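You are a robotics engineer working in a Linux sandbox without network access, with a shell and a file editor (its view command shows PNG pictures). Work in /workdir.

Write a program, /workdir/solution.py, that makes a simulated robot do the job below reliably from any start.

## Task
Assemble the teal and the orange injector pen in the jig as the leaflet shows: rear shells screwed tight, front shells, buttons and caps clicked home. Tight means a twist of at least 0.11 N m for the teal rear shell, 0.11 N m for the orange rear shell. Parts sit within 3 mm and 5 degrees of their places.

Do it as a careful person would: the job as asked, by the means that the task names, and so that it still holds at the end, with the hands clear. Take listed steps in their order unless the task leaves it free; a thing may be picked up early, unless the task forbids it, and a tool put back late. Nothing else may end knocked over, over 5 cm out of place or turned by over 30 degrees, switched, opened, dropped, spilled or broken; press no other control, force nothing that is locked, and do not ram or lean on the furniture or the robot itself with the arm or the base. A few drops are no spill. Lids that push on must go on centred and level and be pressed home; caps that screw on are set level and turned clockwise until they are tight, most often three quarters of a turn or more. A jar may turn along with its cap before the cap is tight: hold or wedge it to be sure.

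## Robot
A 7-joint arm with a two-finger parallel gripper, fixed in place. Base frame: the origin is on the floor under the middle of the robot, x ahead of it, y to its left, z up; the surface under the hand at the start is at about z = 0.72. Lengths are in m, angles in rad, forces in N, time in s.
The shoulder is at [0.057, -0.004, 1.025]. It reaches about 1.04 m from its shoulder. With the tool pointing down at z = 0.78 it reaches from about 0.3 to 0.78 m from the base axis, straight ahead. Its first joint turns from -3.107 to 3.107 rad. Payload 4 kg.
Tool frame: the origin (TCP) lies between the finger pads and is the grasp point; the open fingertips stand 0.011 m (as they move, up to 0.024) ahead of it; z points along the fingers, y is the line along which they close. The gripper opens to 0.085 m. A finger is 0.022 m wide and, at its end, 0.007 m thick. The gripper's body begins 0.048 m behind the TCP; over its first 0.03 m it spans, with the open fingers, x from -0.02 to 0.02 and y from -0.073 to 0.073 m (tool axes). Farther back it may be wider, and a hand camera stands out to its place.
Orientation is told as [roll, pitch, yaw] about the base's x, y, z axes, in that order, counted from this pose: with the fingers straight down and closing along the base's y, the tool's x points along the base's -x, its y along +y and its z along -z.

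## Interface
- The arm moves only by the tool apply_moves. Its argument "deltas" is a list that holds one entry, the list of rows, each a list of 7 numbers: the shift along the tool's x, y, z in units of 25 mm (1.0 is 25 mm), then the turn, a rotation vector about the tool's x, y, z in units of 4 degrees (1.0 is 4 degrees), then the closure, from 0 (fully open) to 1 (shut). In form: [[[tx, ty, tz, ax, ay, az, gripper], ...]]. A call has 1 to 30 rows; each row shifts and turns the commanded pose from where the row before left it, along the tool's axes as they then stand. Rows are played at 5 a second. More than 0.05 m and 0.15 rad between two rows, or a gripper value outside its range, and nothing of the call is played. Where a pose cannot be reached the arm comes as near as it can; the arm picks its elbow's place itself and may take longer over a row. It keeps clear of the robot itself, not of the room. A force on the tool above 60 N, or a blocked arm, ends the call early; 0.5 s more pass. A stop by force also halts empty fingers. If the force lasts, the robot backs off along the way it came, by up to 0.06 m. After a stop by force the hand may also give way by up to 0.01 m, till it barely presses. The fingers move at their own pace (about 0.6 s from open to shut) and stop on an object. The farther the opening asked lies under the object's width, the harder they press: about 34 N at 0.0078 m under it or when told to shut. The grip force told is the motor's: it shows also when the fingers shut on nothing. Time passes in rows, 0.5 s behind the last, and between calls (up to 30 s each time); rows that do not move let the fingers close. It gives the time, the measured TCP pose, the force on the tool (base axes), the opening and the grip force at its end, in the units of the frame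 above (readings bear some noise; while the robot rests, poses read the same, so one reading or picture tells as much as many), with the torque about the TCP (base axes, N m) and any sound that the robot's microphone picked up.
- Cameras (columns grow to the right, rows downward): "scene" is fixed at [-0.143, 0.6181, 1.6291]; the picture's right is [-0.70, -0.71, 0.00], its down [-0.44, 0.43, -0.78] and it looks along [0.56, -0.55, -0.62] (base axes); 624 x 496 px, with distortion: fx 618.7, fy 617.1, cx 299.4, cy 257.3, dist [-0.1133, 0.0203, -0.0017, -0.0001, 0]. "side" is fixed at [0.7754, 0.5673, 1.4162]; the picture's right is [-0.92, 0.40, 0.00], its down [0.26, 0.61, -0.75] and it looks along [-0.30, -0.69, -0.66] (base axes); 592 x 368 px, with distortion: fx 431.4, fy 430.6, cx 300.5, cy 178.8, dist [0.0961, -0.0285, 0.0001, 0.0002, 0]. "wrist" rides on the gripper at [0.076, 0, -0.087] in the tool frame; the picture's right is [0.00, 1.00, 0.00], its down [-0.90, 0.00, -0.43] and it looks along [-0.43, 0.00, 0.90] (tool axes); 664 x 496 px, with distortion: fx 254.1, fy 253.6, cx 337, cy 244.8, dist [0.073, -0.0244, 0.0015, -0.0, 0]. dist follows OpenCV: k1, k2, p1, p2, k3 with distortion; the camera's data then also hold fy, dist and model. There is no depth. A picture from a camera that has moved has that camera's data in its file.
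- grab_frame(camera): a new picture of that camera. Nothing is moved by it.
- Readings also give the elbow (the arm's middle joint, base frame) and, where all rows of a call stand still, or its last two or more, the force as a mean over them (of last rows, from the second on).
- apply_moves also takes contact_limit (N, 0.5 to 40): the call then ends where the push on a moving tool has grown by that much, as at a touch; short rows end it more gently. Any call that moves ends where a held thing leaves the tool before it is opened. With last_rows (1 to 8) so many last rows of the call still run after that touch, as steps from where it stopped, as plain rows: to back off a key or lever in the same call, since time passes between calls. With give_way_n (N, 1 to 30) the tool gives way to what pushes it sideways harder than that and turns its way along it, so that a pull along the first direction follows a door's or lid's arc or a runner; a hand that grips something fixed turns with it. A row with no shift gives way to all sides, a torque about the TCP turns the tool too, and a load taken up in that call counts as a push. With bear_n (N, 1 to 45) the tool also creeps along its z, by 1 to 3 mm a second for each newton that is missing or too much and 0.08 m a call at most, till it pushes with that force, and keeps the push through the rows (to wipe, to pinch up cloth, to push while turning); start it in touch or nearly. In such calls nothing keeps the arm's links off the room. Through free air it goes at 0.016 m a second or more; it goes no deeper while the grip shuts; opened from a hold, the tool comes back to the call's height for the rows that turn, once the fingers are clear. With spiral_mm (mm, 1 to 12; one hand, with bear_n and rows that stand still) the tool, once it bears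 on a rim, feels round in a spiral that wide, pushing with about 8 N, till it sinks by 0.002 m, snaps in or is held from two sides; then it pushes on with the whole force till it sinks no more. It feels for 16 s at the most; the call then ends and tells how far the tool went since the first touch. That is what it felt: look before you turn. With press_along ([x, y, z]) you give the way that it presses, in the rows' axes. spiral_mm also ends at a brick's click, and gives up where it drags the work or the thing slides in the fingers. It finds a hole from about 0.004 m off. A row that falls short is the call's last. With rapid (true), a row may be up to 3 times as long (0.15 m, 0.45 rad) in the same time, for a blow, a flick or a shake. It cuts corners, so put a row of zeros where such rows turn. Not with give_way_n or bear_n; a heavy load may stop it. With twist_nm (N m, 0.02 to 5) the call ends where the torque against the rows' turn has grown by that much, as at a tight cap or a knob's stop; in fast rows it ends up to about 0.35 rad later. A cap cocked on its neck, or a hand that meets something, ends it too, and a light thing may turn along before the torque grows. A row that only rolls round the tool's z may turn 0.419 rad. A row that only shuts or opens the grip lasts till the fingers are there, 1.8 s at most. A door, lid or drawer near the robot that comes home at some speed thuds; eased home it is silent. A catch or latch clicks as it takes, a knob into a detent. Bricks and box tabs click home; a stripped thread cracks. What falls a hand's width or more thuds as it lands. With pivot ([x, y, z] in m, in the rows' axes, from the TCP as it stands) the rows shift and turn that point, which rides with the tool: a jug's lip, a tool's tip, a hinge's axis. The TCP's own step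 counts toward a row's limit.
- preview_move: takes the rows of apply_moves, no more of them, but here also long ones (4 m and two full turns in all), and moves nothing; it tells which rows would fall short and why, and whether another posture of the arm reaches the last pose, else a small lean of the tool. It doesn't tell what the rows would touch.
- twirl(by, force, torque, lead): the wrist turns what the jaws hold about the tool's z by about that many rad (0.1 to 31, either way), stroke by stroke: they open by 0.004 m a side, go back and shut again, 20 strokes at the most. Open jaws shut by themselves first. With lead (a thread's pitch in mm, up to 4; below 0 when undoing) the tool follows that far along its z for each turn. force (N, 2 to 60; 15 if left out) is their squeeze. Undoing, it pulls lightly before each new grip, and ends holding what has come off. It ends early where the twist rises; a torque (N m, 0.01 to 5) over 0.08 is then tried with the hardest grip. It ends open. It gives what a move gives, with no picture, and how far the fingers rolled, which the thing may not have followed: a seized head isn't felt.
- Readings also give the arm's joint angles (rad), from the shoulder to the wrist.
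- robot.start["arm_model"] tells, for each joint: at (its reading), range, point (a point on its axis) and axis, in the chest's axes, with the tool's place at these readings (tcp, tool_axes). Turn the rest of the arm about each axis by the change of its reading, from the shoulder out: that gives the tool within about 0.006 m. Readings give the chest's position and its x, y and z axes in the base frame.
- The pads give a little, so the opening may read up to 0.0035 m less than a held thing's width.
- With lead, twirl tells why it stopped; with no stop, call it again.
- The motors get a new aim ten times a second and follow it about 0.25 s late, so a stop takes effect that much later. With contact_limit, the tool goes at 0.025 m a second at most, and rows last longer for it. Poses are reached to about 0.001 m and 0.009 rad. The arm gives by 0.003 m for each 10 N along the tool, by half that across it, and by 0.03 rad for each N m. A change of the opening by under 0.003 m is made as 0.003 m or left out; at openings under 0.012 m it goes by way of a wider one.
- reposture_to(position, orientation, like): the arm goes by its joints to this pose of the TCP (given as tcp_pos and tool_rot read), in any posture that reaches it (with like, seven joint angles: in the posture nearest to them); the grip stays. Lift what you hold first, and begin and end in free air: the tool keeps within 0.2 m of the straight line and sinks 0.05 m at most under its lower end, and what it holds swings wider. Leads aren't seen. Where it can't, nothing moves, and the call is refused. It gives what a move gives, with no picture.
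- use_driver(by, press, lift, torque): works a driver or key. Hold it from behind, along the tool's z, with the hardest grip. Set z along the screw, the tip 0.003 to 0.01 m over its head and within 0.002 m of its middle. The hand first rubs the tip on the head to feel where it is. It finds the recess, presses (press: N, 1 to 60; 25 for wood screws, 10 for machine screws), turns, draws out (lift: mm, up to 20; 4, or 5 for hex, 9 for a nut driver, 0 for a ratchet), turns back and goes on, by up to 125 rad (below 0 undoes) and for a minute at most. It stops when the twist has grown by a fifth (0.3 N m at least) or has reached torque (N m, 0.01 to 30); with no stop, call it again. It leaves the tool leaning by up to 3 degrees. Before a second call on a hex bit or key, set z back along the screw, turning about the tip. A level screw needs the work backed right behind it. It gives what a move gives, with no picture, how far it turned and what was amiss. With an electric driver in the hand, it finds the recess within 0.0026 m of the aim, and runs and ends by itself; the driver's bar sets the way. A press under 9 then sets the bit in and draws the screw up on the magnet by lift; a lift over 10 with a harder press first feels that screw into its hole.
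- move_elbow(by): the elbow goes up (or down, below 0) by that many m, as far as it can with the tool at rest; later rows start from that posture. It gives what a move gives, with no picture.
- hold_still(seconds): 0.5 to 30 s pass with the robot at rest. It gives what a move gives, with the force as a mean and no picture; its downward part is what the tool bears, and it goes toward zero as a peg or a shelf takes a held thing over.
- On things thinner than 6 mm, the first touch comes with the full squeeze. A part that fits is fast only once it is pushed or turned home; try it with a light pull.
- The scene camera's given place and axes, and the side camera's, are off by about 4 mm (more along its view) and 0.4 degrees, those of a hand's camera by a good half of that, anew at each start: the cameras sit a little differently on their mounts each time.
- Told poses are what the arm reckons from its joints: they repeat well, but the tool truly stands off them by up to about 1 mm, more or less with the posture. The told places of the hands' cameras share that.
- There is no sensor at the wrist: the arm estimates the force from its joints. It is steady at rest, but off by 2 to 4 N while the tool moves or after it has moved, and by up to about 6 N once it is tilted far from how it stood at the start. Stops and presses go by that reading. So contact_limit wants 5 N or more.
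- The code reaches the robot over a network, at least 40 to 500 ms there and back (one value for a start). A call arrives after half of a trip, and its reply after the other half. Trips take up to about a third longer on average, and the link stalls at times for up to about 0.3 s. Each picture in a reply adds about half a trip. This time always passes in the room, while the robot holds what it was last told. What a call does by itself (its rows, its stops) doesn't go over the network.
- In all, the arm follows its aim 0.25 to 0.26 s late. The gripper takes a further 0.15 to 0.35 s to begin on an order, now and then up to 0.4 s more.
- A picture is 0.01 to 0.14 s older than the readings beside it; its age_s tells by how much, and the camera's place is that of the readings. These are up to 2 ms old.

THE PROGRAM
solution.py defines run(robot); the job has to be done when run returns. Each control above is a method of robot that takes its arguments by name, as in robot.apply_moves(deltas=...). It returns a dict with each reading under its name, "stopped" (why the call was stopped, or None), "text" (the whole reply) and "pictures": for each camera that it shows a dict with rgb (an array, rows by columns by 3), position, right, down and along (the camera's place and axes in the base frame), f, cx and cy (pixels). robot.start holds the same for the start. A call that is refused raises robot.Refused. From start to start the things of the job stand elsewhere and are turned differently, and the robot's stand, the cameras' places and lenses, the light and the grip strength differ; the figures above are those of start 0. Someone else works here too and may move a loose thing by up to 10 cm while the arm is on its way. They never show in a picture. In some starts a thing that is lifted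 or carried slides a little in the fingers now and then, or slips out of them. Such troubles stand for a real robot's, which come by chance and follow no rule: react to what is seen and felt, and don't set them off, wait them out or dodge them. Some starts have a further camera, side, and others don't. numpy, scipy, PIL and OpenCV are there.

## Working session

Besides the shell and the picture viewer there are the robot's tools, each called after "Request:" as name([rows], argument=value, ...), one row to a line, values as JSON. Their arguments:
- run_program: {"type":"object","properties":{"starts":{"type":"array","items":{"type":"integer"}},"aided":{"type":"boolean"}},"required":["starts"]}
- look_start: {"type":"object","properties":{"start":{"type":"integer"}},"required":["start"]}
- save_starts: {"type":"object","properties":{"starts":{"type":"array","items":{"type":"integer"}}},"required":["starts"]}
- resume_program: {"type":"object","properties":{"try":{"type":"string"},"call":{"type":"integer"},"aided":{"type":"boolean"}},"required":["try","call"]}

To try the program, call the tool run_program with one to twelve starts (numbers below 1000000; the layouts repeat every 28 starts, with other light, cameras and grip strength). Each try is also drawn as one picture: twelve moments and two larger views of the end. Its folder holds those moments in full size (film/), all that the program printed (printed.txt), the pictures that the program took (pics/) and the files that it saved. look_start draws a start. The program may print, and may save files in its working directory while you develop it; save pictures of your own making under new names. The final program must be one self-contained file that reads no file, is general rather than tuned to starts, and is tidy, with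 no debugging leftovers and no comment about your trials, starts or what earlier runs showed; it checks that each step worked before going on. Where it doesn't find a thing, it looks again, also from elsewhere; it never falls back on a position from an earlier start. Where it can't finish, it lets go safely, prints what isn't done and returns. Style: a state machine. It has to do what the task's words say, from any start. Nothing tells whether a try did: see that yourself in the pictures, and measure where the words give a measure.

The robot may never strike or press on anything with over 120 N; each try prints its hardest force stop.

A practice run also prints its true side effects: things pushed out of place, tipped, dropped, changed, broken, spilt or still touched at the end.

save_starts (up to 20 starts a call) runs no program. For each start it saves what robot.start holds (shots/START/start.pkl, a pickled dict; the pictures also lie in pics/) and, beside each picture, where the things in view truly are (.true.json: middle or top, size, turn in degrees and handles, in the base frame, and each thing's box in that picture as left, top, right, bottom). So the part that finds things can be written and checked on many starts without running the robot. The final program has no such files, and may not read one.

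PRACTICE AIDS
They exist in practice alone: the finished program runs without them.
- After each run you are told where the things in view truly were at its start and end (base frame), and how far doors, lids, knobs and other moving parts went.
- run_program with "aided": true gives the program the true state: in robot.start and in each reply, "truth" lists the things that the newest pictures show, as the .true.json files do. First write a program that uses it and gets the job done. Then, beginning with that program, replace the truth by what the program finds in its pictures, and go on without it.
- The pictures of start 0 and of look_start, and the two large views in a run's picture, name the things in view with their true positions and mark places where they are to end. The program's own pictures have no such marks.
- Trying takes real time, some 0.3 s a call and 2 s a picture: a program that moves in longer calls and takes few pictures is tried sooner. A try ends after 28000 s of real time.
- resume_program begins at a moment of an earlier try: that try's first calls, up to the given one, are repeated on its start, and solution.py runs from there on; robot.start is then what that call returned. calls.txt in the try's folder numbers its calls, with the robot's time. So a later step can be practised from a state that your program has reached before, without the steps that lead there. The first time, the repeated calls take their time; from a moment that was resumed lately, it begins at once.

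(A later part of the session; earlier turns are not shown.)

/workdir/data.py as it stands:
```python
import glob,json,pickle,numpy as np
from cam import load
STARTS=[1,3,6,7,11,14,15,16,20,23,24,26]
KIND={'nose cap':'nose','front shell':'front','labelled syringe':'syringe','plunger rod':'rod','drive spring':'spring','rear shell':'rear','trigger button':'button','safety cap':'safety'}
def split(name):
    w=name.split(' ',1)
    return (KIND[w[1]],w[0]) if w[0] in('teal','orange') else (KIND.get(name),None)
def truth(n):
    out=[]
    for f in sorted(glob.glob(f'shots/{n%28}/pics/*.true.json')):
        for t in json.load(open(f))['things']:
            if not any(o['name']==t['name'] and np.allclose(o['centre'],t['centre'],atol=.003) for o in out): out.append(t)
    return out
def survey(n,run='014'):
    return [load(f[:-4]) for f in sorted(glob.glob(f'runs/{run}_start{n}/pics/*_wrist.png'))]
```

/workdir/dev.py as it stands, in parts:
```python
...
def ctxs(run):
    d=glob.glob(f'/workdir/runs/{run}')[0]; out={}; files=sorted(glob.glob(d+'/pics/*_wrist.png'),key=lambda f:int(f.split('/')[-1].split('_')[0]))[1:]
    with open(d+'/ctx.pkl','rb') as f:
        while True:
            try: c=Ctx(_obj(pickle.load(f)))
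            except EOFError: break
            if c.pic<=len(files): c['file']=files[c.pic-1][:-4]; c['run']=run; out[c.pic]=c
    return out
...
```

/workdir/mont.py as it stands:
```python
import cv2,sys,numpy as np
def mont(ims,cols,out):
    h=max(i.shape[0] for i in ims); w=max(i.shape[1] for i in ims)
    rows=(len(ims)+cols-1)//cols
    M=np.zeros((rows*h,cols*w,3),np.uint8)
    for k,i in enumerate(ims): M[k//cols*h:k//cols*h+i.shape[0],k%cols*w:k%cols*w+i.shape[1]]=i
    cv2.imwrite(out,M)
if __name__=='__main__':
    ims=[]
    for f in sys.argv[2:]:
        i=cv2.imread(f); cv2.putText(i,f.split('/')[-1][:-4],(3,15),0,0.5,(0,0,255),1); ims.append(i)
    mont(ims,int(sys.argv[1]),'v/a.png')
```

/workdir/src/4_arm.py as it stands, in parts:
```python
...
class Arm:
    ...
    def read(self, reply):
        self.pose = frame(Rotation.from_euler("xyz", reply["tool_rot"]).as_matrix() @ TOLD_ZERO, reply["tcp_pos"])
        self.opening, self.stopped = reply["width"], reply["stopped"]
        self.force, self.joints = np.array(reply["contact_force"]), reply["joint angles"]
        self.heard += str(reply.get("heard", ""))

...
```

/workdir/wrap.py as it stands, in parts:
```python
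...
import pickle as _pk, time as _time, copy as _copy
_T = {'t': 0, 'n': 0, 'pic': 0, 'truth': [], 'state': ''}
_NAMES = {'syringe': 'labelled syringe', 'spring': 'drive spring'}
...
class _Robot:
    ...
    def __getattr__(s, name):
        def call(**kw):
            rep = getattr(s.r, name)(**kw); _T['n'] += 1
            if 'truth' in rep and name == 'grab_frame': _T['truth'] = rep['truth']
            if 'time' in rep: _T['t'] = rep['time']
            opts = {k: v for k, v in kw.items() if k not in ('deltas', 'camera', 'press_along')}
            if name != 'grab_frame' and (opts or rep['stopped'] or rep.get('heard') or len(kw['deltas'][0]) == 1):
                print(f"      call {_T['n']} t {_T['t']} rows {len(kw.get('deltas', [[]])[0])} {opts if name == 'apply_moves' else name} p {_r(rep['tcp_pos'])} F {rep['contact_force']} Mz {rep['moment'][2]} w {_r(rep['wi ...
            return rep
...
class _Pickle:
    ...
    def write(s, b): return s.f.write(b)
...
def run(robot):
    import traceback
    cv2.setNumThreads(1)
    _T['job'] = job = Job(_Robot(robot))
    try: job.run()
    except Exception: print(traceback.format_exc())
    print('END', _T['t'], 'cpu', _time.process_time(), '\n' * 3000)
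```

Request:
run_program(starts=[0,1,3,6,11,15,16,20,24,26], aided=true)

```text
start 0: the program ran to its end; ended at 686 s after 441 calls; force stops 0; side effects: none; picture: runs/017_start0/film.png
truly, at the start (base frame, m): teal nose cap middle [0.472, 0.137, 0.748], turned -106.0 degrees; teal labelled syringe middle [0.627, -0.108, 0.773], turned -160.0 degrees; plunger rod middle [0.495, -0.049, 0.749], turned -59.0 degrees; drive spring middle [0.527, -0.131, 0.737], turned -76.0 degrees; orange nose cap middle [0.621, -0.194, 0.748], turned -103.0 degrees; orange labelled syringe middle [0.486, -0.213, 0.761], turned -34.0 degrees; plunger rod middle [0.751, -0.231, 0.761], turned 43.0 degrees; drive spring middle [0.541, -0.082, 0.737], turned 66.0 degrees; teal front shell middle [0.565, 0.235, 0.767], turned -106.0 degrees; teal rear shell middle [0.624, 0.218, 0.774], turned -106.0 degrees; teal trigger button middle [0.505, 0.252, 0.74], turned -106.0 degrees; teal safety cap middle [0.532, 0.12, 0.743], turned -106.0 degrees; orange front shell middle [0.654, -0.325, 0.767], turned -103.0 degrees; orange rear shell middle [0.715, -0.338, 0.774], turned -103.0 degrees; orange trigger button middle [0.572, -0.321, 0.74], turned -136.0 degrees; orange safety cap middle [0.681, -0.208, 0.743], turned -103.0 degrees
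truly, at the end (base frame, m): teal nose cap middle [0.625, -0.01, 0.748], turned 81.0 degrees; teal labelled syringe middle [0.625, -0.01, 0.78], turned 52.0 degrees; plunger rod middle [0.625, -0.01, 0.832], turned 145.0 degrees; drive spring middle [0.626, -0.1, 0.853], turned 102.0 degrees; orange nose cap middle [0.625, -0.1, 0.748], turned 113.0 degrees; orange labelled syringe middle [0.625, -0.1, 0.78], turned -178.0 degrees; plunger rod middle [0.625, -0.1, 0.832], turned -109.0 degrees; drive spring middle [0.626, -0.011, 0.853], turned -10.0 degrees; teal front shell middle [0.625, -0.01, 0.771], turned 74.0 degrees; teal rear shell middle [0.625, -0.01, 0.84], turned 128.0 degrees; teal trigger button middle [0.625, -0.01, 0.883], turned -133.0 degrees; teal safety cap middle [0.625, -0.01, 0.886], turned -89.0 degrees; orange front shell middle [0.625, -0.1, 0.771], turned 122.0 degrees; orange rear shell middle [0.625, -0.1, 0.84], turned -180.0 degrees; orange trigger button middle [0.625, -0.1, 0.883], turned -161.0 degrees; orange safety cap middle [0.625, -0.1, 0.886], turned -110.0 degrees

start 1: the program did not end by itself; ended at 26198 s after 20175 calls; force stops 0; side effects: none; picture: runs/017_start1/film.png
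truly, at the start (base frame, m): teal nose cap middle [0.526, 0.055, 0.748], turned -78.0 degrees; teal labelled syringe middle [0.494, 0.261, 0.761], turned 20.0 degrees; plunger rod middle [0.746, 0.136, 0.749], turned -75.0 degrees; drive spring middle [0.76, 0.284, 0.737], turned -81.0 degrees; orange nose cap middle [0.591, -0.184, 0.748], turned -106.0 degrees; orange labelled syringe middle [0.597, -0.104, 0.773], turned -4.0 degrees; plunger rod middle [0.647, -0.035, 0.761], turned 128.0 degrees; drive spring middle [0.488, -0.307, 0.737], turned -149.0 degrees; teal front shell middle [0.562, 0.185, 0.767], turned -78.0 degrees; teal rear shell middle [0.623, 0.198, 0.774], turned -78.0 degrees; teal trigger button middle [0.501, 0.172, 0.74], turned -78.0 degrees; teal safety cap middle [0.587, 0.068, 0.743], turned -78.0 degrees; orange front shell middle [0.618, -0.317, 0.767], turned -106.0 degrees; orange rear shell middle [0.677, -0.334, 0.774], turned -106.0 degrees; orange trigger button middle [0.558, -0.3, 0.74], turned -106.0 degrees; orange safety cap middle [0.65, -0.201, 0.743], turned -106.0 degrees
truly, at the end (base frame, m): teal nose cap middle [0.624, -0.01, 0.748], turned -120.0 degrees; teal labelled syringe middle [0.625, -0.01, 0.78], turned -9.0 degrees; plunger rod middle [0.625, -0.01, 0.832], turned -102.0 degrees; drive spring middle [0.76, 0.284, 0.737], turned -81.0 degrees; orange nose cap middle [0.625, -0.1, 0.748], turned -96.0 degrees; orange labelled syringe middle [0.625, -0.101, 0.78], turned -2.0 degrees; plunger rod middle [0.647, -0.035, 0.761], turned 128.0 degrees; drive spring middle [0.488, -0.307, 0.737], turned -149.0 degrees; teal front shell middle [0.624, -0.01, 0.771], turned -103.0 degrees; teal rear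 shell middle [0.623, 0.198, 0.774], turned -78.0 degrees; teal trigger button middle [0.501, 0.172, 0.74], turned -78.0 degrees; teal safety cap middle [0.587, 0.068, 0.743], turned -78.0 degrees; orange front shell middle [0.625, -0.1, 0.771], turned -87.0 degrees; orange rear shell middle [0.677, -0.334, 0.774], turned -106.0 degrees; orange trigger button middle [0.558, -0.3, 0.74], turned -106.0 degrees; orange safety cap middle [0.488, -0.163, 0.731], turned -94.0 degrees
26172.7 rows 2 {'contact_limit': 8} p [488.5, -163.0, 749.5] F [-2.5, -0.1, 10.9] Mz -0.13 w 28.1 ff 36.5  
release [call 20155 t 26172.7 cpu 4686] 
      call 20156 t 26174.2 rows 1 {} p [488.4, -163.0, 749.5] F [-1.7, -0.3, 7.0] Mz -0.12 w 41.3 ff 0.1  
check [call 20157 t 26175.5 cpu 4686] 
   pic 7117 recognise orange safety cap 0.62 (0.79, 0.48, 1.0) base [488.0, -163.0, 720.0] true-est [0.0, -0.0, 0.0] tilt 0 yaw -93.0
choose [call 20158 t 26175.5 cpu 4686] ('plunger rod', 'orange')
   orange safety cap at [488.0, -163.0, 731.0] ax [0.0, 0.0, 1.0] -> [488.0, -162.0, 720.0] ax [0.0, 0.0, 1.0] tilt 0 base [0.0, 0.0, 29.0] room [12.0, 12.0] drop 0.0 pick [-0.0, 0.0, -0.0] place [-0.0, 0.0, -0.0]
approach [call 20158 t 26175.5 cpu 4688] 
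      call 20159 t 26178.7 rows 1 {} p [488.3, -162.6, 774.7] F [-2.0, -1.5, 4.2] Mz -0.17 w 41.3 ff 0.1  
   pic 7118 recognise orange safety cap 0.62 (0.84, 0.46, 1.0) base [487.9, -163.0, 720.0] true-est [0.1, -0.0, 0.0] tilt 0 yaw -93.0
   pic 7119 recognise orange safety cap 0.63 (0.85, 0.47, 2.0) base [487.9, -163.0, 720.0] true-est [0.1, 0.0, 0.0] tilt 0 yaw -93.0
grasp [call 20163 t 26182.6 cpu 4689] 
      call 20164 t 26184.9 rows 2 {'contact_limit': 10} p [488.0, -162.5, 749.6] F [-1.3, -0.8, 5.9] Mz -0.29 w 41.3 ff 0.2  
      call 20165 t 26187.0 rows 1 {} p [488.0, -162.5, 749.8] F [-1.4, -0.8, 5.9] Mz -0.3 w 28.1 ff 36.0  
   pic 7120 held seen-held [-0.8, 0.2, 1.5] axis [-0.6, 0.0, 0.0] share 0.68 true-est [-0.0, -0.4, 0.0] tilt 1 yaw -94.0
carry [call 20166 t 26187.0 cpu 4689] 
line_up [call 20167 t 26189.7 cpu 4689] 
   pic 7121 held seen-held [-1.1, 0.2, 1.9] axis [-0.8, 0.0, 0.0] share 0.69 true-est [0.1, -0.3, -0.4] tilt 1 yaw -94.0
   pic 7122 held seen-held [-0.6, 0.1, 1.2] axis [-0.9, 0.0, 0.0] share 0.71 true-est [0.2, -0.4, 0.0] tilt 1 yaw -94.0
insert [call 20171 t 26193.6 cpu 4690] 
      call 20172 t 26195.0 rows 2 {'contact_limit': 8} p [487.4, -162.1, 749.6] F [-1.2, -1.7, 7.5] Mz -0.11 w 28.1 ff 36.3  stopped in row 2: the force on the tool changed by as much as was asked; the commanded pose now lies on the ro
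release [call 20172 t 26195.0 cpu 4690] 
      call 20173 t 26196.2 rows 1 {} p [487.4, -162.1, 749.6] F [-1.0, -1.8, 7.1] Mz -0.11 w 41.3 ff 0.2  
check [call 20174 t 26197.5 cpu 4690] 
   pic 7123 recognise orange safety cap 0.62 (0.79, 0.48, 1.0) base [487.4, -162.4, 720.0] true-est [0.6, -0.6, 0.0] tilt 0 yaw -94.0
choose [call 20175 t 26197.5 cpu 4690] ('plunger rod', 'orange')

start 3: the program ran to its end; ended at 157 s after 109 calls; force stops 0; side effects: teal nose is still touched; picture: runs/017_start3/film.png
truly, at the start (base frame, m): teal nose cap middle [0.648, 0.21, 0.748], turned -99.0 degrees; teal labelled syringe middle [0.58, 0.105, 0.761], turned 26.0 degrees; plunger rod middle [0.578, 0.058, 0.749], turned -20.0 degrees; drive spring middle [0.568, 0.365, 0.737], turned -5.0 degrees; orange nose cap middle [0.652, -0.098, 0.748], turned -95.0 degrees; orange labelled syringe middle [0.799, -0.119, 0.773], turned 173.0 degrees; plunger rod middle [0.707, -0.283, 0.749], turned -115.0 degrees; drive spring middle [0.67, 0.087, 0.749], turned -102.0 degrees; teal front shell middle [0.727, 0.319, 0.767], turned -99.0 degrees; teal rear shell middle [0.788, 0.31, 0.774], turned -99.0 degrees; teal trigger button middle [0.665, 0.328, 0.74], turned -99.0 degrees; teal safety cap middle [0.709, 0.2, 0.743], turned -99.0 degrees; orange front shell middle [0.704, -0.223, 0.767], turned -95.0 degrees; orange rear shell middle [0.765, -0.228, 0.774], turned -95.0 degrees; orange trigger button middle [0.642, -0.218, 0.74], turned -95.0 degrees; orange safety cap middle [0.714, -0.103, 0.743], turned -95.0 degrees
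truly, at the end (base frame, m): teal nose cap middle [0.676, 0.091, 0.782], turned -71.0 degrees; teal labelled syringe middle [0.58, 0.105, 0.761], turned 26.0 degrees; plunger rod middle [0.578, 0.058, 0.749], turned -20.0 degrees; drive spring middle [0.568, 0.365, 0.737], turned -5.0 degrees; orange nose cap middle [0.652, -0.098, 0.748], turned -95.0 degrees; orange labelled syringe middle [0.799, -0.119, 0.773], turned 173.0 degrees; plunger rod middle [0.707, -0.283, 0.749], turned -115.0 degrees; drive spring middle [0.669, 0.086, 0.749], turned -100.0 degrees; teal front shell middle [0.727, 0.319, 0.767], turned -99.0 degrees; teal rear shell middle [0.788, 0.31, 0.774], turned -99.0 degrees; teal trigger button middle [0.665, 0.328, 0.74], turned -99.0 degrees; teal safety cap middle [0.709, 0.2, 0.743], turned -98.0 degrees; orange front shell middle [0.704, -0.223, 0.767], turned -95.0 degrees; orange rear shell middle [0.765, -0.228, 0.774], turned -95.0 degrees; orange trigger button middle [0.642, -0.218, 0.74], turned -95.0 degrees; orange safety cap middle [0.714, -0.103, 0.743], turned -95.0 degrees

start 6: the program did not end by itself; ended at 28418 s after 21107 calls; force stops 0; side effects: none; picture: runs/017_start6/film.png
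truly, at the start (base frame, m): teal nose cap middle [0.573, 0.15, 0.748], turned -90.0 degrees; teal labelled syringe middle [0.518, 0.312, 0.761], turned 10.0 degrees; plunger rod middle [0.741, 0.265, 0.749], turned -115.0 degrees; drive spring middle [0.738, 0.061, 0.737], turned 21.0 degrees; orange nose cap middle [0.543, -0.178, 0.748], turned -83.0 degrees; orange labelled syringe middle [0.565, -0.021, 0.761], turned -60.0 degrees; plunger rod middle [0.742, -0.224, 0.729], turned -85.0 degrees; drive spring middle [0.675, -0.009, 0.737], turned 125.0 degrees; teal front shell middle [0.635, 0.27, 0.767], turned -90.0 degrees; teal rear shell middle [0.697, 0.27, 0.774], turned -90.0 degrees; teal trigger button middle [0.573, 0.27, 0.74], turned -90.0 degrees; teal safety cap middle [0.635, 0.15, 0.743], turned -90.0 degrees; orange front shell middle [0.621, -0.289, 0.767], turned -83.0 degrees; orange rear shell middle [0.682, -0.281, 0.774], turned -83.0 degrees; orange trigger button middle [0.541, -0.285, 0.74], turned -145.0 degrees; orange safety cap middle [0.605, -0.17, 0.743], turned -83.0 degrees
truly, at the end (base frame, m): teal nose cap middle [0.625, 0.04, 0.748], turned -97.0 degrees; teal labelled syringe middle [0.624, 0.04, 0.78], turned -17.0 degrees; plunger rod middle [0.624, 0.04, 0.832], turned 79.0 degrees; drive spring middle [0.738, 0.061, 0.737], turned 21.0 degrees; orange nose cap middle [0.625, -0.05, 0.748], turned -61.0 degrees; orange labelled syringe middle [0.626, -0.049, 0.78], turned -63.0 degrees; plunger rod middle [0.742, -0.224, 0.729], turned -85.0 degrees; drive spring middle [0.499, -0.002, 0.737], turned 36.0 degrees; teal front shell middle [0.625, 0.04, 0.771], turned -105.0 degrees; teal rear shell middle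 [0.697, 0.27, 0.774], turned -90.0 degrees; teal trigger button middle [0.573, 0.27, 0.74], turned -90.0 degrees; teal safety cap middle [0.635, 0.15, 0.743], turned -90.0 degrees; orange front shell middle [0.625, -0.05, 0.771], turned -50.0 degrees; orange rear shell middle [0.463, -0.342, 0.762], turned -96.0 degrees; orange trigger button middle [0.541, -0.285, 0.74], turned -145.0 degrees; orange safety cap middle [0.468, -0.092, 0.731], turned -79.0 degrees
5, 0.0] tilt 0 yaw 36.0
carry [call 21082 t 28383.2 cpu 3367] 
line_up [call 21083 t 28386.1 cpu 3367] 
   pic 7470 held seen-held [-0.7, 0.1, -0.8] axis [-0.7, 0.0, 0.0] share 0.40 true-est [1.3, -0.1, 0.2] tilt 0 yaw 36.0
   pic 7471 held seen-held [-0.2, 0.2, -1.6] axis [-1.8, 0.0, 0.0] share 0.35 true-est [1.9, 0.4, -0.2] tilt 0 yaw 36.0
insert [call 21087 t 28390.7 cpu 3367] 
      call 21088 t 28391.9 rows 2 {'contact_limit': 8} p [497.2, -2.6, 752.8] F [1.1, 3.3, 2.7] Mz 0.32 w 15.1 ff 35.4  
release [call 21088 t 28391.9 cpu 3367] 
      call 21089 t 28393.3 rows 1 {} p [497.8, -2.4, 751.3] F [2.4, 4.1, 0.0] Mz 0.34 w 26.3 ff 0.0  
check [call 21090 t 28394.7 cpu 3367] 
   pic 7472 recognise spring 0.57 (0.89, 0.37, 1.0) base [497.9, -3.0, 720.0] true-est [1.1, 1.0, 0.0] tilt 0 yaw 36.0
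choose [call 21091 t 28394.7 cpu 3367] ('plunger rod', 'orange')
   spring at [498.0, -3.0, 737.0] ax [0.0, 0.0, 1.0] -> [498.0, -2.0, 720.0] ax [0.0, 0.0, 1.0] tilt 0 base [0.0, 0.0, 33.0] room [12.0, 12.0] drop 0.0 pick [-0.0, 0.0, -0.0] place [-0.0, 0.0, -0.0]
approach [call 21091 t 28394.7 cpu 3369] 
      call 21092 t 28397.5 rows 1 {} p [497.6, -2.9, 788.0] F [1.8, 4.2, -2.1] Mz 0.18 w 26.3 ff 0.0  
   pic 7473 recognise spring 0.61 (0.81, 0.45, 1.0) base [497.0, -1.9, 720.0] true-est [2.0, -0.1, 0.0] tilt 0 yaw 36.0
   pic 7474 recognise spring 0.59 (0.9, 0.38, 2.0) base [497.9, -1.9, 720.0] true-est [1.1, -0.1, 0.0] tilt 0 yaw 36.0
grasp [call 21096 t 28401.9 cpu 3369] 
      call 21097 t 28404.8 rows 2 {'contact_limit': 10} p [497.4, -1.4, 753.2] F [3.1, 2.5, -0.7] Mz 0.3 w 26.3 ff 0.0  
      call 21098 t 28406.2 rows 1 {} p [497.4, -1.7, 753.5] F [3.2, 2.4, -0.5] Mz 0.31 w 15.1 ff 35.6  
   pic 7475 held seen-held [0.9, 0.0, -0.8] axis [-1.4, 0.0, 0.0] share 0.55 true-est [1.1, 0.7, 0.0] tilt 0 yaw 36.0
carry [call 21099 t 28406.2 cpu 3370] 
line_up [call 21100 t 28409.1 cpu 3370] 
   pic 7476 held seen-held [1.3, 0.3, -1.8] axis [-3.0, -0.0, 0.1] share 0.34 true-est [1.1, 0.3, -0.6] tilt 0 yaw 36.0
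   pic 7477 held seen-held [-2.6, 0.1, -1.7] axis [-0.1, 0.0, -0.0] share 0.40 true-est [0.5, 0.5, 0.1] tilt 0 yaw 36.0
insert [call 21104 t 28413.8 cpu 3370] 
      call 21105 t 28415.0 rows 2 {'contact_limit': 8} p [497.2, -2.8, 753.6] F [0.6, 4.1, 2.4] Mz 0.37 w 15.1 ff 35.7  
release [call 21105 t 28415.0 cpu 3370] 
      call 21106 t 28416.4 rows 1 {} p [497.1, -2.5, 752.0] F [2.0, 4.0, -1.4] Mz 0.26 w 26.3 ff 0.1  
check [call 21107 t 28417.7 cpu 3370]

start 11: the program ran to its end; ended at 851 s after 553 calls; force stops 0; side effects: none; picture: runs/017_start11/film.png
truly, at the start (base frame, m): teal nose cap middle [0.572, 0.12, 0.748], turned -58.0 degrees; teal labelled syringe middle [0.678, -0.044, 0.773], turned -35.0 degrees; plunger rod middle [0.721, -0.042, 0.749], turned 156.0 degrees; drive spring middle [0.823, 0.149, 0.737], turned -147.0 degrees; orange nose cap middle [0.614, -0.165, 0.748], turned -73.0 degrees; orange labelled syringe middle [0.55, -0.228, 0.761], turned -176.0 degrees; plunger rod middle [0.68, 0.047, 0.761], turned 70.0 degrees; drive spring middle [0.626, -0.36, 0.737], turned -168.0 degrees; teal front shell middle [0.56, 0.254, 0.767], turned -58.0 degrees; teal rear shell middle [0.613, 0.287, 0.774], turned -58.0 degrees; teal trigger button middle [0.509, 0.203, 0.74], turned -122.0 degrees; teal safety cap middle [0.625, 0.153, 0.743], turned -58.0 degrees; orange front shell middle [0.707, -0.262, 0.767], turned -73.0 degrees; orange rear shell middle [0.767, -0.245, 0.774], turned -73.0 degrees; orange trigger button middle [0.629, -0.266, 0.74], turned 6.0 degrees; orange safety cap middle [0.673, -0.147, 0.743], turned -73.0 degrees
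truly, at the end (base frame, m): teal nose cap middle [0.675, 0.041, 0.748], turned 175.0 degrees; teal labelled syringe middle [0.675, 0.04, 0.78], turned 179.0 degrees; plunger rod middle [0.675, -0.05, 0.832], turned -66.0 degrees; drive spring middle [0.676, 0.04, 0.853], turned 8.0 degrees; orange nose cap middle [0.675, -0.05, 0.748], turned 81.0 degrees; orange labelled syringe middle [0.675, -0.05, 0.78], turned -15.0 degrees; plunger rod middle [0.675, 0.04, 0.832], turned -85.0 degrees; drive spring middle [0.675, -0.05, 0.853], turned -93.0 degrees; teal front shell middle [0.675, 0.041, 0.771], turned 132.0 degrees; teal rear shell middle [0.675, 0.041, 0.84], turned 156.0 degrees; teal trigger button middle [0.675, 0.041, 0.883], turned 174.0 degrees; teal safety cap middle [0.675, 0.041, 0.886], turned -98.0 degrees; orange front shell middle [0.675, -0.05, 0.771], turned 86.0 degrees; orange rear shell middle [0.675, -0.05, 0.84], turned 127.0 degrees; orange trigger button middle [0.675, -0.05, 0.883], turned 25.0 degrees; orange safety cap middle [0.675, -0.05, 0.886], turned -95.0 degrees

start 15: the program did not end by itself; ended at 27911 s after 19316 calls; force stops 0; side effects: orange guard is still touched; picture: runs/017_start15/film.png
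truly, at the start (base frame, m): teal nose cap middle [0.469, 0.136, 0.748], turned -90.0 degrees; teal labelled syringe middle [0.468, 0.075, 0.761], turned -144.0 degrees; plunger rod middle [0.436, -0.033, 0.749], turned 99.0 degrees; drive spring middle [0.734, 0.262, 0.737], turned 15.0 degrees; orange nose cap middle [0.549, -0.197, 0.748], turned -95.0 degrees; orange labelled syringe middle [0.462, -0.311, 0.761], turned 105.0 degrees; plunger rod middle [0.502, -0.15, 0.729], turned 89.0 degrees; drive spring middle [0.645, -0.005, 0.737], turned -98.0 degrees; teal front shell middle [0.531, 0.256, 0.767], turned -90.0 degrees; teal rear shell middle [0.593, 0.257, 0.774], turned -90.0 degrees; teal trigger button middle [0.454, 0.266, 0.74], turned 128.0 degrees; teal safety cap middle [0.531, 0.136, 0.743], turned -90.0 degrees; orange front shell middle [0.601, -0.322, 0.767], turned -95.0 degrees; orange rear shell middle [0.662, -0.327, 0.774], turned -95.0 degrees; orange trigger button middle [0.532, -0.298, 0.74], turned 67.0 degrees; orange safety cap middle [0.611, -0.202, 0.743], turned -95.0 degrees
truly, at the end (base frame, m): teal nose cap middle [0.575, -0.01, 0.748], turned -134.0 degrees; teal labelled syringe middle [0.575, -0.01, 0.78], turned -154.0 degrees; plunger rod middle [0.575, -0.009, 0.832], turned 102.0 degrees; drive spring middle [0.734, 0.262, 0.737], turned 15.0 degrees; orange nose cap middle [0.575, -0.1, 0.748], turned -30.0 degrees; orange labelled syringe middle [0.575, -0.1, 0.78], turned 129.0 degrees; plunger rod middle [0.502, -0.15, 0.729], turned 89.0 degrees; drive spring middle [0.645, -0.005, 0.737], turned -98.0 degrees; teal front shell middle [0.575, -0.01, 0.771], turned -114.0 degrees; teal rear shell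 middle [0.593, 0.257, 0.774], turned -90.0 degrees; teal trigger button middle [0.454, 0.266, 0.74], turned 128.0 degrees; teal safety cap middle [0.531, 0.136, 0.743], turned -90.0 degrees; orange front shell middle [0.575, -0.1, 0.771], turned -82.0 degrees; orange rear shell middle [0.662, -0.327, 0.774], turned -95.0 degrees; orange trigger button middle [0.532, -0.298, 0.74], turned 67.0 degrees; orange safety cap middle [0.443, -0.233, 0.731], turned -102.0 degrees
32.4, 774.9] F [2.2, -2.5, -1.4] Mz -0.23 w 41.1 ff 0.0  
   pic 6812 recognise orange safety cap 0.66 (0.81, 0.54, 1.0) base [443.5, -232.2, 720.0] true-est [0.5, -0.8, 0.0] tilt 0 yaw -102.0
   pic 6813 recognise orange safety cap 0.65 (0.83, 0.51, 2.0) base [443.3, -232.5, 720.0] true-est [0.7, -0.5, 0.0] tilt 0 yaw -102.0
grasp [call 19296 t 27881.3 cpu 3930] 
      call 19297 t 27883.8 rows 2 {'contact_limit': 10} p [443.5, -232.4, 749.5] F [2.0, -1.7, 0.0] Mz -0.08 w 41.1 ff 0.0  
      call 19298 t 27886.0 rows 1 {} p [443.5, -232.4, 749.5] F [2.2, -1.6, 0.1] Mz -0.09 w 27.9 ff 34.1  
   pic 6814 held seen-held [-1.1, 0.0, 1.5] axis [0.1, 0.0, -0.0] share 0.61 true-est [0.7, -0.7, 0.0] tilt 1 yaw -102.0
carry [call 19299 t 27886.0 cpu 3930] 
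line_up [call 19300 t 27889.0 cpu 3930] 
   pic 6815 held seen-held [-1.4, -0.1, 1.7] axis [0.0, 0.0, -0.0] share 0.55 true-est [0.7, 0.2, 0.7] tilt 1 yaw -102.0
   pic 6816 held seen-held [-0.9, 0.3, 0.9] axis [-0.5, -0.0, 0.0] share 0.64 true-est [0.7, -1.0, 0.6] tilt 1 yaw -102.0
insert [call 19304 t 27893.8 cpu 3930] 
      call 19305 t 27895.0 rows 2 {'contact_limit': 8} p [443.3, -232.4, 749.4] F [1.7, -2.1, 2.2] Mz -0.09 w 27.9 ff 34.4  
release [call 19305 t 27895.0 cpu 3930] 
      call 19306 t 27896.5 rows 1 {} p [442.9, -232.7, 748.1] F [1.6, -1.6, 1.6] Mz -0.13 w 41.1 ff 0.1  
check [call 19307 t 27897.9 cpu 3930] 
   pic 6817 recognise orange safety cap 0.66 (0.78, 0.56, 1.0) base [442.7, -232.4, 720.0] true-est [0.3, -0.6, 0.0] tilt 0 yaw -102.0
choose [call 19308 t 27897.9 cpu 3931] ('plunger rod', 'orange')
   orange safety cap at [443.0, -232.0, 731.0] ax [0.0, 0.0, 1.0] -> [443.0, -232.0, 720.0] ax [0.0, 0.0, 1.0] tilt 0 base [0.0, 0.0, 29.0] room [12.0, 12.0] drop 0.0 pick [-0.0, 0.0, -0.0] place [-0.0, 0.0, -0.0]
approach [call 19308 t 27897.9 cpu 3932] 
      call 19309 t 27901.4 rows 1 {} p [442.7, -232.9, 774.8] F [1.4, -1.6, -1.3] Mz -0.35 w 41.1 ff 0.0  
   pic 6818 recognise orange safety cap 0.67 (0.82, 0.55, 1.0) base [443.0, -232.4, 720.0] true-est [0.0, -0.6, 0.0] tilt 0 yaw -102.0
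   pic 6819 recognise orange safety cap 0.68 (0.84, 0.55, 2.0) base [442.8, -232.3, 720.0] true-est [0.2, -0.7, 0.0] tilt 0 yaw -102.0
grasp [call 19313 t 27905.9 cpu 3933] 
      call 19314 t 27908.5 rows 2 {'contact_limit': 10} p [442.9, -232.2, 749.3] F [1.8, -2.0, -0.5] Mz -0.15 w 41.1 ff 0.0  
      call 19315 t 27910.7 rows 1 {} p [443.0, -232.4, 749.6] F [1.0, -1.5, -0.6] Mz -0.17 w 27.9 ff 34.3

start 16: the program ran to its end; ended at 754 s after 501 calls; force stops 0; side effects: none; picture: runs/017_start16/film.png
truly, at the start (base frame, m): teal nose cap middle [0.531, 0.173, 0.748], turned -128.0 degrees; teal labelled syringe middle [0.529, -0.012, 0.761], turned -89.0 degrees; plunger rod middle [0.618, 0.114, 0.761], turned 171.0 degrees; drive spring middle [0.718, -0.058, 0.737], turned -145.0 degrees; orange nose cap middle [0.443, -0.244, 0.748], turned -76.0 degrees; orange labelled syringe middle [0.714, -0.413, 0.761], turned 114.0 degrees; plunger rod middle [0.65, -0.107, 0.761], turned -107.0 degrees; drive spring middle [0.413, -0.336, 0.728], turned 105.0 degrees; teal front shell middle [0.654, 0.23, 0.767], turned -128.0 degrees; teal rear shell middle [0.703, 0.192, 0.774], turned -128.0 degrees; teal trigger button middle [0.626, 0.273, 0.74], turned 101.0 degrees; teal safety cap middle [0.58, 0.135, 0.743], turned -128.0 degrees; orange front shell middle [0.533, -0.345, 0.767], turned -76.0 degrees; orange rear shell middle [0.593, -0.33, 0.774], turned -76.0 degrees; orange trigger button middle [0.473, -0.36, 0.74], turned -76.0 degrees; orange safety cap middle [0.503, -0.229, 0.743], turned -76.0 degrees
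truly, at the end (base frame, m): teal nose cap middle [0.624, -0.01, 0.748], turned -150.0 degrees; teal labelled syringe middle [0.625, -0.01, 0.78], turned -71.0 degrees; plunger rod middle [0.618, 0.114, 0.761], turned 171.0 degrees; drive spring middle [0.718, -0.058, 0.737], turned -145.0 degrees; orange nose cap middle [0.625, -0.1, 0.748], turned -80.0 degrees; orange labelled syringe middle [0.714, -0.413, 0.761], turned 114.0 degrees; plunger rod middle [0.503, -0.108, 0.749], turned -111.0 degrees; drive spring middle [0.413, -0.336, 0.728], turned 105.0 degrees; teal front shell middle [0.624, -0.01, 0.771], turned -135.0 degrees; teal rear shell middle [0.703, 0.192, 0.774], turned -128.0 degrees; teal trigger button middle [0.626, 0.273, 0.74], turned 101.0 degrees; teal safety cap middle [0.58, 0.135, 0.743], turned -128.0 degrees; orange front shell middle [0.625, -0.1, 0.771], turned -54.0 degrees; orange rear shell middle [0.593, -0.33, 0.774], turned -76.0 degrees; orange trigger button middle [0.473, -0.36, 0.74], turned -76.0 degrees; orange safety cap middle [0.503, -0.229, 0.743], turned -76.0 degrees

start 20: the program ran to its end; ended at 897 s after 504 calls; force stops 0; side effects: none; picture: runs/017_start20/film.png
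truly, at the start (base frame, m): teal nose cap middle [0.544, 0.343, 0.748], turned -89.0 degrees; teal labelled syringe middle [0.783, 0.423, 0.761], turned -56.0 degrees; plunger rod middle [0.626, 0.131, 0.761], turned -137.0 degrees; drive spring middle [0.716, 0.185, 0.737], turned -102.0 degrees; orange nose cap middle [0.542, -0.075, 0.748], turned -55.0 degrees; orange labelled syringe middle [0.515, 0.199, 0.761], turned -113.0 degrees; plunger rod middle [0.685, 0.005, 0.749], turned 99.0 degrees; drive spring middle [0.65, 0.208, 0.749], turned 7.0 degrees; teal front shell middle [0.604, 0.464, 0.767], turned -89.0 degrees; teal rear shell middle [0.666, 0.465, 0.774], turned -89.0 degrees; teal trigger button middle [0.558, 0.454, 0.74], turned 153.0 degrees; teal safety cap middle [0.606, 0.344, 0.743], turned -89.0 degrees; orange front shell middle [0.662, -0.137, 0.767], turned -55.0 degrees; orange rear shell middle [0.699, -0.112, 0.775], turned -136.0 degrees; orange trigger button middle [0.611, -0.173, 0.74], turned -55.0 degrees; orange safety cap middle [0.592, -0.039, 0.743], turned -55.0 degrees
truly, at the end (base frame, m): teal nose cap middle [0.624, 0.19, 0.748], turned -152.0 degrees; teal labelled syringe middle [0.783, 0.423, 0.761], turned -56.0 degrees; plunger rod middle [0.488, 0.017, 0.749], turned -147.0 degrees; drive spring middle [0.716, 0.185, 0.737], turned -102.0 degrees; orange nose cap middle [0.625, 0.1, 0.748], turned -67.0 degrees; orange labelled syringe middle [0.515, 0.199, 0.761], turned -113.0 degrees; plunger rod middle [0.685, 0.005, 0.749], turned 99.0 degrees; drive spring middle [0.502, 0.107, 0.737], turned 2.0 degrees; teal front shell middle [0.624, 0.19, 0.771], turned -112.0 degrees; teal rear shell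 middle [0.665, 0.465, 0.774], turned -89.0 degrees; teal trigger button middle [0.558, 0.454, 0.74], turned 153.0 degrees; teal safety cap middle [0.606, 0.344, 0.743], turned -89.0 degrees; orange front shell middle [0.625, 0.1, 0.771], turned -65.0 degrees; orange rear shell middle [0.698, -0.112, 0.775], turned -137.0 degrees; orange trigger button middle [0.611, -0.173, 0.74], turned -55.0 degrees; orange safety cap middle [0.592, -0.039, 0.743], turned -55.0 degrees

start 24: the program ran to its end; ended at 797 s after 480 calls; force stops 0; side effects: none; picture: runs/017_start24/film.png
truly, at the start (base frame, m): teal nose cap middle [0.65, 0.286, 0.748], turned -99.0 degrees; teal labelled syringe middle [0.858, 0.258, 0.761], turned -108.0 degrees; plunger rod middle [0.583, 0.22, 0.749], turned -146.0 degrees; drive spring middle [0.586, 0.395, 0.737], turned -73.0 degrees; orange nose cap middle [0.598, -0.112, 0.748], turned -75.0 degrees; orange labelled syringe middle [0.728, 0.108, 0.773], turned -177.0 degrees; plunger rod middle [0.647, 0.072, 0.749], turned 64.0 degrees; drive spring middle [0.784, 0.179, 0.737], turned -36.0 degrees; teal front shell middle [0.73, 0.395, 0.767], turned -99.0 degrees; teal rear shell middle [0.791, 0.386, 0.774], turned -99.0 degrees; teal trigger button middle [0.668, 0.405, 0.74], turned -99.0 degrees; teal safety cap middle [0.711, 0.277, 0.743], turned -99.0 degrees; orange front shell middle [0.689, -0.212, 0.767], turned -75.0 degrees; orange rear shell middle [0.749, -0.196, 0.774], turned -75.0 degrees; orange trigger button middle [0.608, -0.222, 0.74], turned 131.0 degrees; orange safety cap middle [0.658, -0.096, 0.743], turned -75.0 degrees
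truly, at the end (base frame, m): teal nose cap middle [0.724, 0.14, 0.748], turned -115.0 degrees; teal labelled syringe middle [0.858, 0.258, 0.761], turned -108.0 degrees; plunger rod middle [0.583, 0.22, 0.749], turned -146.0 degrees; drive spring middle [0.586, 0.395, 0.737], turned -73.0 degrees; orange nose cap middle [0.725, 0.05, 0.748], turned -108.0 degrees; orange labelled syringe middle [0.578, 0.128, 0.761], turned -173.0 degrees; plunger rod middle [0.647, 0.072, 0.749], turned 64.0 degrees; drive spring middle [0.784, 0.179, 0.737], turned -36.0 degrees; teal front shell middle [0.724, 0.14, 0.771], turned -118.0 degrees; teal rear shell middle [0.791, 0.386, 0.774], turned -99.0 degrees; teal trigger button middle [0.668, 0.405, 0.74], turned -99.0 degrees; teal safety cap middle [0.711, 0.277, 0.743], turned -99.0 degrees; orange front shell middle [0.725, 0.05, 0.771], turned -54.0 degrees; orange rear shell middle [0.749, -0.196, 0.774], turned -75.0 degrees; orange trigger button middle [0.607, -0.222, 0.74], turned 131.0 degrees; orange safety cap middle [0.658, -0.096, 0.743], turned -75.0 degrees

start 26: the program ran to its end; ended at 739 s after 461 calls; force stops 0; side effects: none; picture: runs/017_start26/film.png
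truly, at the start (base frame, m): teal nose cap middle [0.491, 0.26, 0.748], turned -80.0 degrees; teal labelled syringe middle [0.651, 0.152, 0.761], turned -139.0 degrees; plunger rod middle [0.447, 0.046, 0.749], turned 30.0 degrees; drive spring middle [0.598, 0.2, 0.728], turned -172.0 degrees; orange nose cap middle [0.456, -0.099, 0.748], turned -78.0 degrees; orange labelled syringe middle [0.684, -0.26, 0.761], turned -142.0 degrees; plunger rod middle [0.514, 0.174, 0.749], turned -24.0 degrees; drive spring middle [0.57, 0.08, 0.749], turned -8.0 degrees; teal front shell middle [0.531, 0.389, 0.767], turned -80.0 degrees; teal rear shell middle [0.592, 0.4, 0.774], turned -80.0 degrees; teal trigger button middle [0.47, 0.378, 0.74], turned -80.0 degrees; teal safety cap middle [0.552, 0.271, 0.743], turned -80.0 degrees; orange front shell middle [0.542, -0.204, 0.767], turned -78.0 degrees; orange rear shell middle [0.602, -0.191, 0.774], turned -78.0 degrees; orange trigger button middle [0.482, -0.199, 0.74], turned 66.0 degrees; orange safety cap middle [0.517, -0.086, 0.743], turned -78.0 degrees
truly, at the end (base frame, m): teal nose cap middle [0.574, 0.14, 0.748], turned -150.0 degrees; teal labelled syringe middle [0.574, 0.14, 0.781], turned -22.0 degrees; plunger rod middle [0.574, 0.05, 0.832], turned -134.0 degrees; drive spring middle [0.573, 0.14, 0.854], turned 81.0 degrees; orange nose cap middle [0.575, 0.05, 0.748], turned -127.0 degrees; orange labelled syringe middle [0.574, 0.05, 0.78], turned 139.0 degrees; plunger rod middle [0.574, 0.14, 0.833], turned 148.0 degrees; drive spring middle [0.573, 0.051, 0.853], turned 155.0 degrees; teal front shell middle [0.574, 0.14, 0.772], turned 71.0 degrees; teal rear shell middle [0.574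, 0.14, 0.842], turned 93.0 degrees; teal trigger button middle [0.574, 0.14, 0.884], turned -104.0 degrees; teal safety cap middle [0.574, 0.14, 0.887], turned -61.0 degrees; orange front shell middle [0.575, 0.05, 0.771], turned 156.0 degrees; orange rear shell middle [0.575, 0.05, 0.84], turned -176.0 degrees; orange trigger button middle [0.574, 0.05, 0.883], turned 91.0 degrees; orange safety cap middle [0.574, 0.05, 0.886], turned -36.0 degrees
```

```bash
cd /workdir && df -h /workdir | tail -1 && du -sh runs/017_* && for s in 0 1 3 6 11 15 16 20 24 26; do echo == $s; grep -v '^$' runs/017_start$s/printed.txt | grep -E 'Setback|Not done|Both|END|Error|Traceback' | head -12 | cut -c1-160; done
```

```text
/dev/vda        252G   11G   72G  13% /
64M	runs/017_start0
2.6G	runs/017_start1
93M	runs/017_start11
2.5G	runs/017_start15
101M	runs/017_start16
97M	runs/017_start20
86M	runs/017_start24
68M	runs/017_start26
25M	runs/017_start3
2.6G	runs/017_start6
== 0
Both pens are assembled.
END 686.1 cpu 67.049305369 
== 1
== 3
Setback in state insert: the teal nose cap is caught 16 mm above its seat
Setback in state insert: the teal nose cap is caught 16 mm above its seat
Setback in state insert: the teal nose cap is caught 16 mm above its seat
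Setback in state insert: the teal nose cap is caught 16 mm above its seat
Setback in state insert: the teal nose cap is caught 16 mm above its seat
Setback in state insert: the teal nose cap is caught 16 mm above its seat
Setback in state insert: the teal nose cap is caught 16 mm above its seat
Setback in state insert: the teal nose cap is caught 16 mm above its seat
Setback in state insert: the teal nose cap is caught 16 mm above its seat
Not done: teal nose cap, orange nose cap, teal front shell, orange front shell, teal syringe, orange syringe, teal plunger rod, orange plunger rod, teal spring,
END 157.4 cpu 35.599239366 
== 6
Setback in state survey: the trays and the jig are not found
Setback in state survey: the trays and the jig are not found
Setback in state survey: the trays and the jig are not found
Setback in state survey: the trays and the jig are not found
Setback in state survey: the trays and the jig are not found
== 11
Setback in state survey: the trays and the jig are not found
Setback in state survey: the trays and the jig are not found
Both pens are assembled.
END 851.0 cpu 79.590379358 
== 15
== 16
Setback in state approach: the orange syringe is not where it was
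Setback in state approach: the orange syringe is not where it was
Setback in state approach: the orange syringe is not where it was
Setback in state approach: the orange syringe is not where it was
Setback in state approach: the orange syringe is not where it was
Setback in state approach: the orange syringe is not where it was
Setback in state approach: the orange syringe is not where it was
Setback in state approach: the orange syringe is not where it was
Setback in state approach: the orange syringe is not where it was
Not done: orange syringe, teal plunger rod, orange plunger rod, teal spring, orange spring, teal rear shell, orange rear shell, teal trigger button, orange trig
END 754.3 cpu 99.689052715 
== 20
Setback in state approach: the teal syringe is not where it was
Setback in state approach: the teal syringe is not where it was
Setback in state approach: the teal syringe is not where it was
Setback in state approach: the teal syringe is not where it was
Setback in state approach: the teal syringe is not where it was
Setback in state approach: the teal syringe is not where it was
Setback in state approach: the teal syringe is not where it was
Setback in state approach: the teal syringe is not where it was
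Setback in state approach: the teal syringe is not where it was
Not done: teal syringe, orange syringe, teal plunger rod, orange plunger rod, teal spring, orange spring, teal rear shell, orange rear shell, teal trigger butto
END 896.6 cpu 105.679713461 
== 24
Setback in state approach: the teal syringe is not where it was
Setback in state approach: the teal syringe is not where it was
Setback in state approach: the teal syringe is not where it was
Setback in state approach: the teal syringe is not where it was
Setback in state approach: the teal syringe is not where it was
Setback in state approach: the teal syringe is not where it was
Setback in state approach: the teal syringe is not where it was
Setback in state approach: the teal syringe is not where it was
Setback in state approach: the teal syringe is not where it was
Not done: teal syringe, orange syringe, teal plunger rod, orange plunger rod, teal spring, orange spring, teal rear shell, orange rear shell, teal trigger butto
END 797.0 cpu 102.576404106 
== 26
Both pens are assembled.
END 739.4 cpu 72.006532722 
```

```bash
cd /workdir && python3 - <<'E'
s=open('wrap.py').read()
s=s.replace("""            rep = getattr(s.r, name)(**kw); _T['n'] += 1
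""","""            if _T['t'] - _T['t0'] > _LIMIT or _T['n'] > 1100: raise RuntimeError('watchdog')
            rep = getattr(s.r, name)(**kw); _T['n'] += 1
""")
s=s.replace("_T = {'t': 0,","_LIMIT = 1300\n_T = {'t': 0, 't0': 0,")
s=s.replace("    cv2.setNumThreads(1)\n","    import signal\n    cv2.setNumThreads(1); _T['t0'] = _T['t'] = robot.start['time']\n    def _cpu(*a): raise RuntimeError('cpu watchdog')\n    try: signal.signal(signal.SIGPROF, _cpu); signal.setitimer(signal.ITIMER_PROF, 400)\n    except Exception as e: print('no timer', e)\n")
open('wrap.py','w').write(s)
E
for s in 1 6 15; do d=runs/017_start$s; ls $d; ls $d/pics | awk -F_ '$1+0>900' | (cd $d/pics; xargs rm -f); head -c 8000000 $d/ctx.pkl > $d/c2 && mv $d/c2 $d/ctx.pkl; head -1500 $d/printed.txt > $d/p2; mv $d/p2 $d/printed.txt; done; du -sh runs/017_*
sed -i 's/except EOFError: break/except Exception: break/' dev.py
grep -v '^$' runs/017_start0/printed.txt | grep -A28 -E '^screw' | cut -c1-170 | head -40
```

```text
calls.txt
ctx.pkl
film
film.png
pics
printed.txt
solution.py
calls.txt
ctx.pkl
film
film.png
pics
printed.txt
solution.py
calls.txt
ctx.pkl
film
film.png
pics
printed.txt
solution.py
64M	runs/017_start0
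120M	runs/017_start1
93M	runs/017_start11
122M	runs/017_start15
101M	runs/017_start16
97M	runs/017_start20
86M	runs/017_start24
68M	runs/017_start26
25M	runs/017_start3
128M	runs/017_start6
screw [call 251 t 340.6 cpu 53] 
      call 252 t 341.9 rows 1 {} p [625.1, -9.4, 919.5] F [-0.4, -1.4, -0.9] Mz -0.31 w 40.6 ff 0.0  
   pic 92 pen [625.2, -8.9] share 0.55 true-est [-0.2, -0.1, 0.0] tilt 0 yaw -135.0 | true-est [-0.2, -0.1, -0.0] tilt 0 yaw -81.0
      call 255 t 348.5 rows 2 {'contact_limit': 10} p [624.9, -9.0, 875.7] F [-1.0, -1.4, -0.2] Mz -0.21 w 40.6 ff 0.1  
      call 256 t 349.6 rows 1 {} p [624.9, -8.9, 875.7] F [-2.4, -1.9, -0.8] Mz 0.01 w 28.5 ff 33.6  
      call 257 t 359.6 rows 21 {'bear_n': 12} p [625.6, -9.6, 873.6] F [-3.5, -0.5, 11.7] Mz -0.12 w 28.5 ff 33.9  
      probe rear z 0.845 yaw -18.0 front -141.0 rel 123.0 tilt 0
      call 259 t 361.9 rows 1 {} p [625.1, -9.5, 871.4] F [-1.0, 0.0, -1.6] Mz -0.13 w 41.3 ff 0.1  
      call 262 t 369.6 rows 1 {} p [625.2, -8.1, 874.1] F [-0.9, -0.8, -2.1] Mz -0.2 w 28.2 ff 33.8  
      call 263 t 379.6 rows 21 {'bear_n': 12} p [625.6, -9.0, 871.7] F [-3.0, -2.6, 9.8] Mz -0.08 w 28.2 ff 34.1  
      probe rear z 0.843 yaw 44.0 front -150.0 rel -166.0 tilt 0
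      call 265 t 382.2 rows 1 {} p [625.5, -8.9, 872.0] F [-1.3, -2.1, -1.1] Mz -0.12 w 41.3 ff 0.0  
      call 268 t 389.8 rows 1 {} p [625.3, -8.9, 873.0] F [-3.2, 0.2, -3.0] Mz -0.26 w 28.2 ff 34.1  
      call 269 t 399.8 rows 21 {'bear_n': 12} p [625.3, -8.4, 870.6] F [-3.3, -3.1, 10.3] Mz -0.03 w 28.2 ff 33.1  
      probe rear z 0.841 yaw 106.0 front -158.0 rel -96.0 tilt 0
      call 271 t 402.4 rows 1 {} p [624.9, -8.4, 870.9] F [-0.9, -2.4, -0.7] Mz 0.03 w 41.3 ff 0.1  
      call 274 t 410.0 rows 1 {} p [625.0, -8.5, 873.1] F [-1.0, -1.6, -2.5] Mz -0.2 w 28.5 ff 33.4  
      call 275 t 420.0 rows 21 {'bear_n': 12} p [625.6, -9.1, 871.1] F [-4.2, 0.1, 11.1] Mz -0.2 w 28.5 ff 33.4  
      probe rear z 0.84 yaw 168.0 front 97.0 rel 71.0 tilt 0
      call 277 t 422.2 rows 1 {} p [625.1, -9.0, 868.9] F [-3.0, -2.0, -1.6] Mz -0.19 w 41.3 ff 0.0  
      call 280 t 429.8 rows 1 {} p [625.4, -9.1, 873.5] F [-1.4, 0.2, -2.6] Mz -0.25 w 28.5 ff 34.1  
      call 281 t 433.4 rows 21 {'bear_n': 40, 'twist_nm': 0.3} p [628.3, -10.4, 841.8] F [-1.6, -2.7, 2.3] Mz -0.23 w 28.2 ff 33.5  stopped in row 9: the torque grew by t
      probe rear z 0.841 yaw 163.0 front 99.0 rel 64.0 tilt 1
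      call 283 t 435.6 rows 1 {} p [628.3, -10.5, 840.6] F [-0.9, -0.9, -0.1] Mz -0.06 w 41.3 ff 0.0  
      call 284 t 436.4 rows 1 {} p [628.8, -10.5, 840.9] F [-2.4, -1.8, -0.3] Mz -0.11 w 41.3 ff 0.1  
      call 286 t 438.9 rows 1 {} p [625.1, -8.9, 875.3] F [-1.5, -0.9, -2.8] Mz -0.17 w 28.2 ff 34.2  
      call 287 t 443.1 rows 21 {'bear_n': 40, 'twist_nm': 0.3} p [627.0, -10.0, 842.3] F [-2.3, -2.1, 3.3] Mz -0.3 w 28.2 ff 33.6  stopped in row 10: the torque grew by t
      probe rear z 0.84 yaw 128.0 front 74.0 rel 54.0 tilt 1
      call 289 t 445.5 rows 1 {} p [628.0, -10.0, 841.1] F [-1.3, -0.4, -0.1] Mz -0.34 w 41.3 ff 0.0  
--
screw [call 310 t 477.2 cpu 56] 
      call 311 t 478.4 rows 1 {} p [626.4, -99.1, 921.9] F [-0.8, -0.7, -1.0] Mz -0.24 w 41.3 ff 0.0  
   pic 100 pen [626.0, -99.6] share 0.57 true-est [0.0, -0.4, 0.0] tilt 0 yaw -85.0 | true-est [0.0, -0.4, -0.0] tilt 0 yaw -27.0
      call 314 t 485.2 rows 2 {'contact_limit': 10} p [625.9, -99.3, 875.2] F [-2.4, -3.7, -1.3] Mz -0.15 w 41.3 ff 0.1  
      call 315 t 486.4 rows 1 {} p [626.4, -100.0, 875.6] F [-2.5, -3.2, -1.7] Mz -0.13 w 28.2 ff 33.9  
      call 316 t 496.3 rows 21 {'bear_n': 12} p [626.4, -99.2, 873.2] F [-4.2, -0.8, 11.7] Mz -0.22 w 28.2 ff 33.8  
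      probe rear z 0.845 yaw 36.0 front -90.0 rel 126.0 tilt 0
      call 318 t 498.6 rows 1 {} p [626.3, -99.6, 872.2] F [-1.9, -0.8, -0.2] Mz -0.15 w 41.3 ff 0.1  
      call 321 t 506.5 rows 1 {} p [626.0, -100.2, 874.6] F [-0.4, -2.6, -0.8] Mz -0.3 w 28.2 ff 33.8  
      call 322 t 516.5 rows 21 {'bear_n': 12} p [626.8, -99.5, 872.2] F [-4.7, 0.3, 12.2] Mz -0.29 w 28.2 ff 33.9  
```

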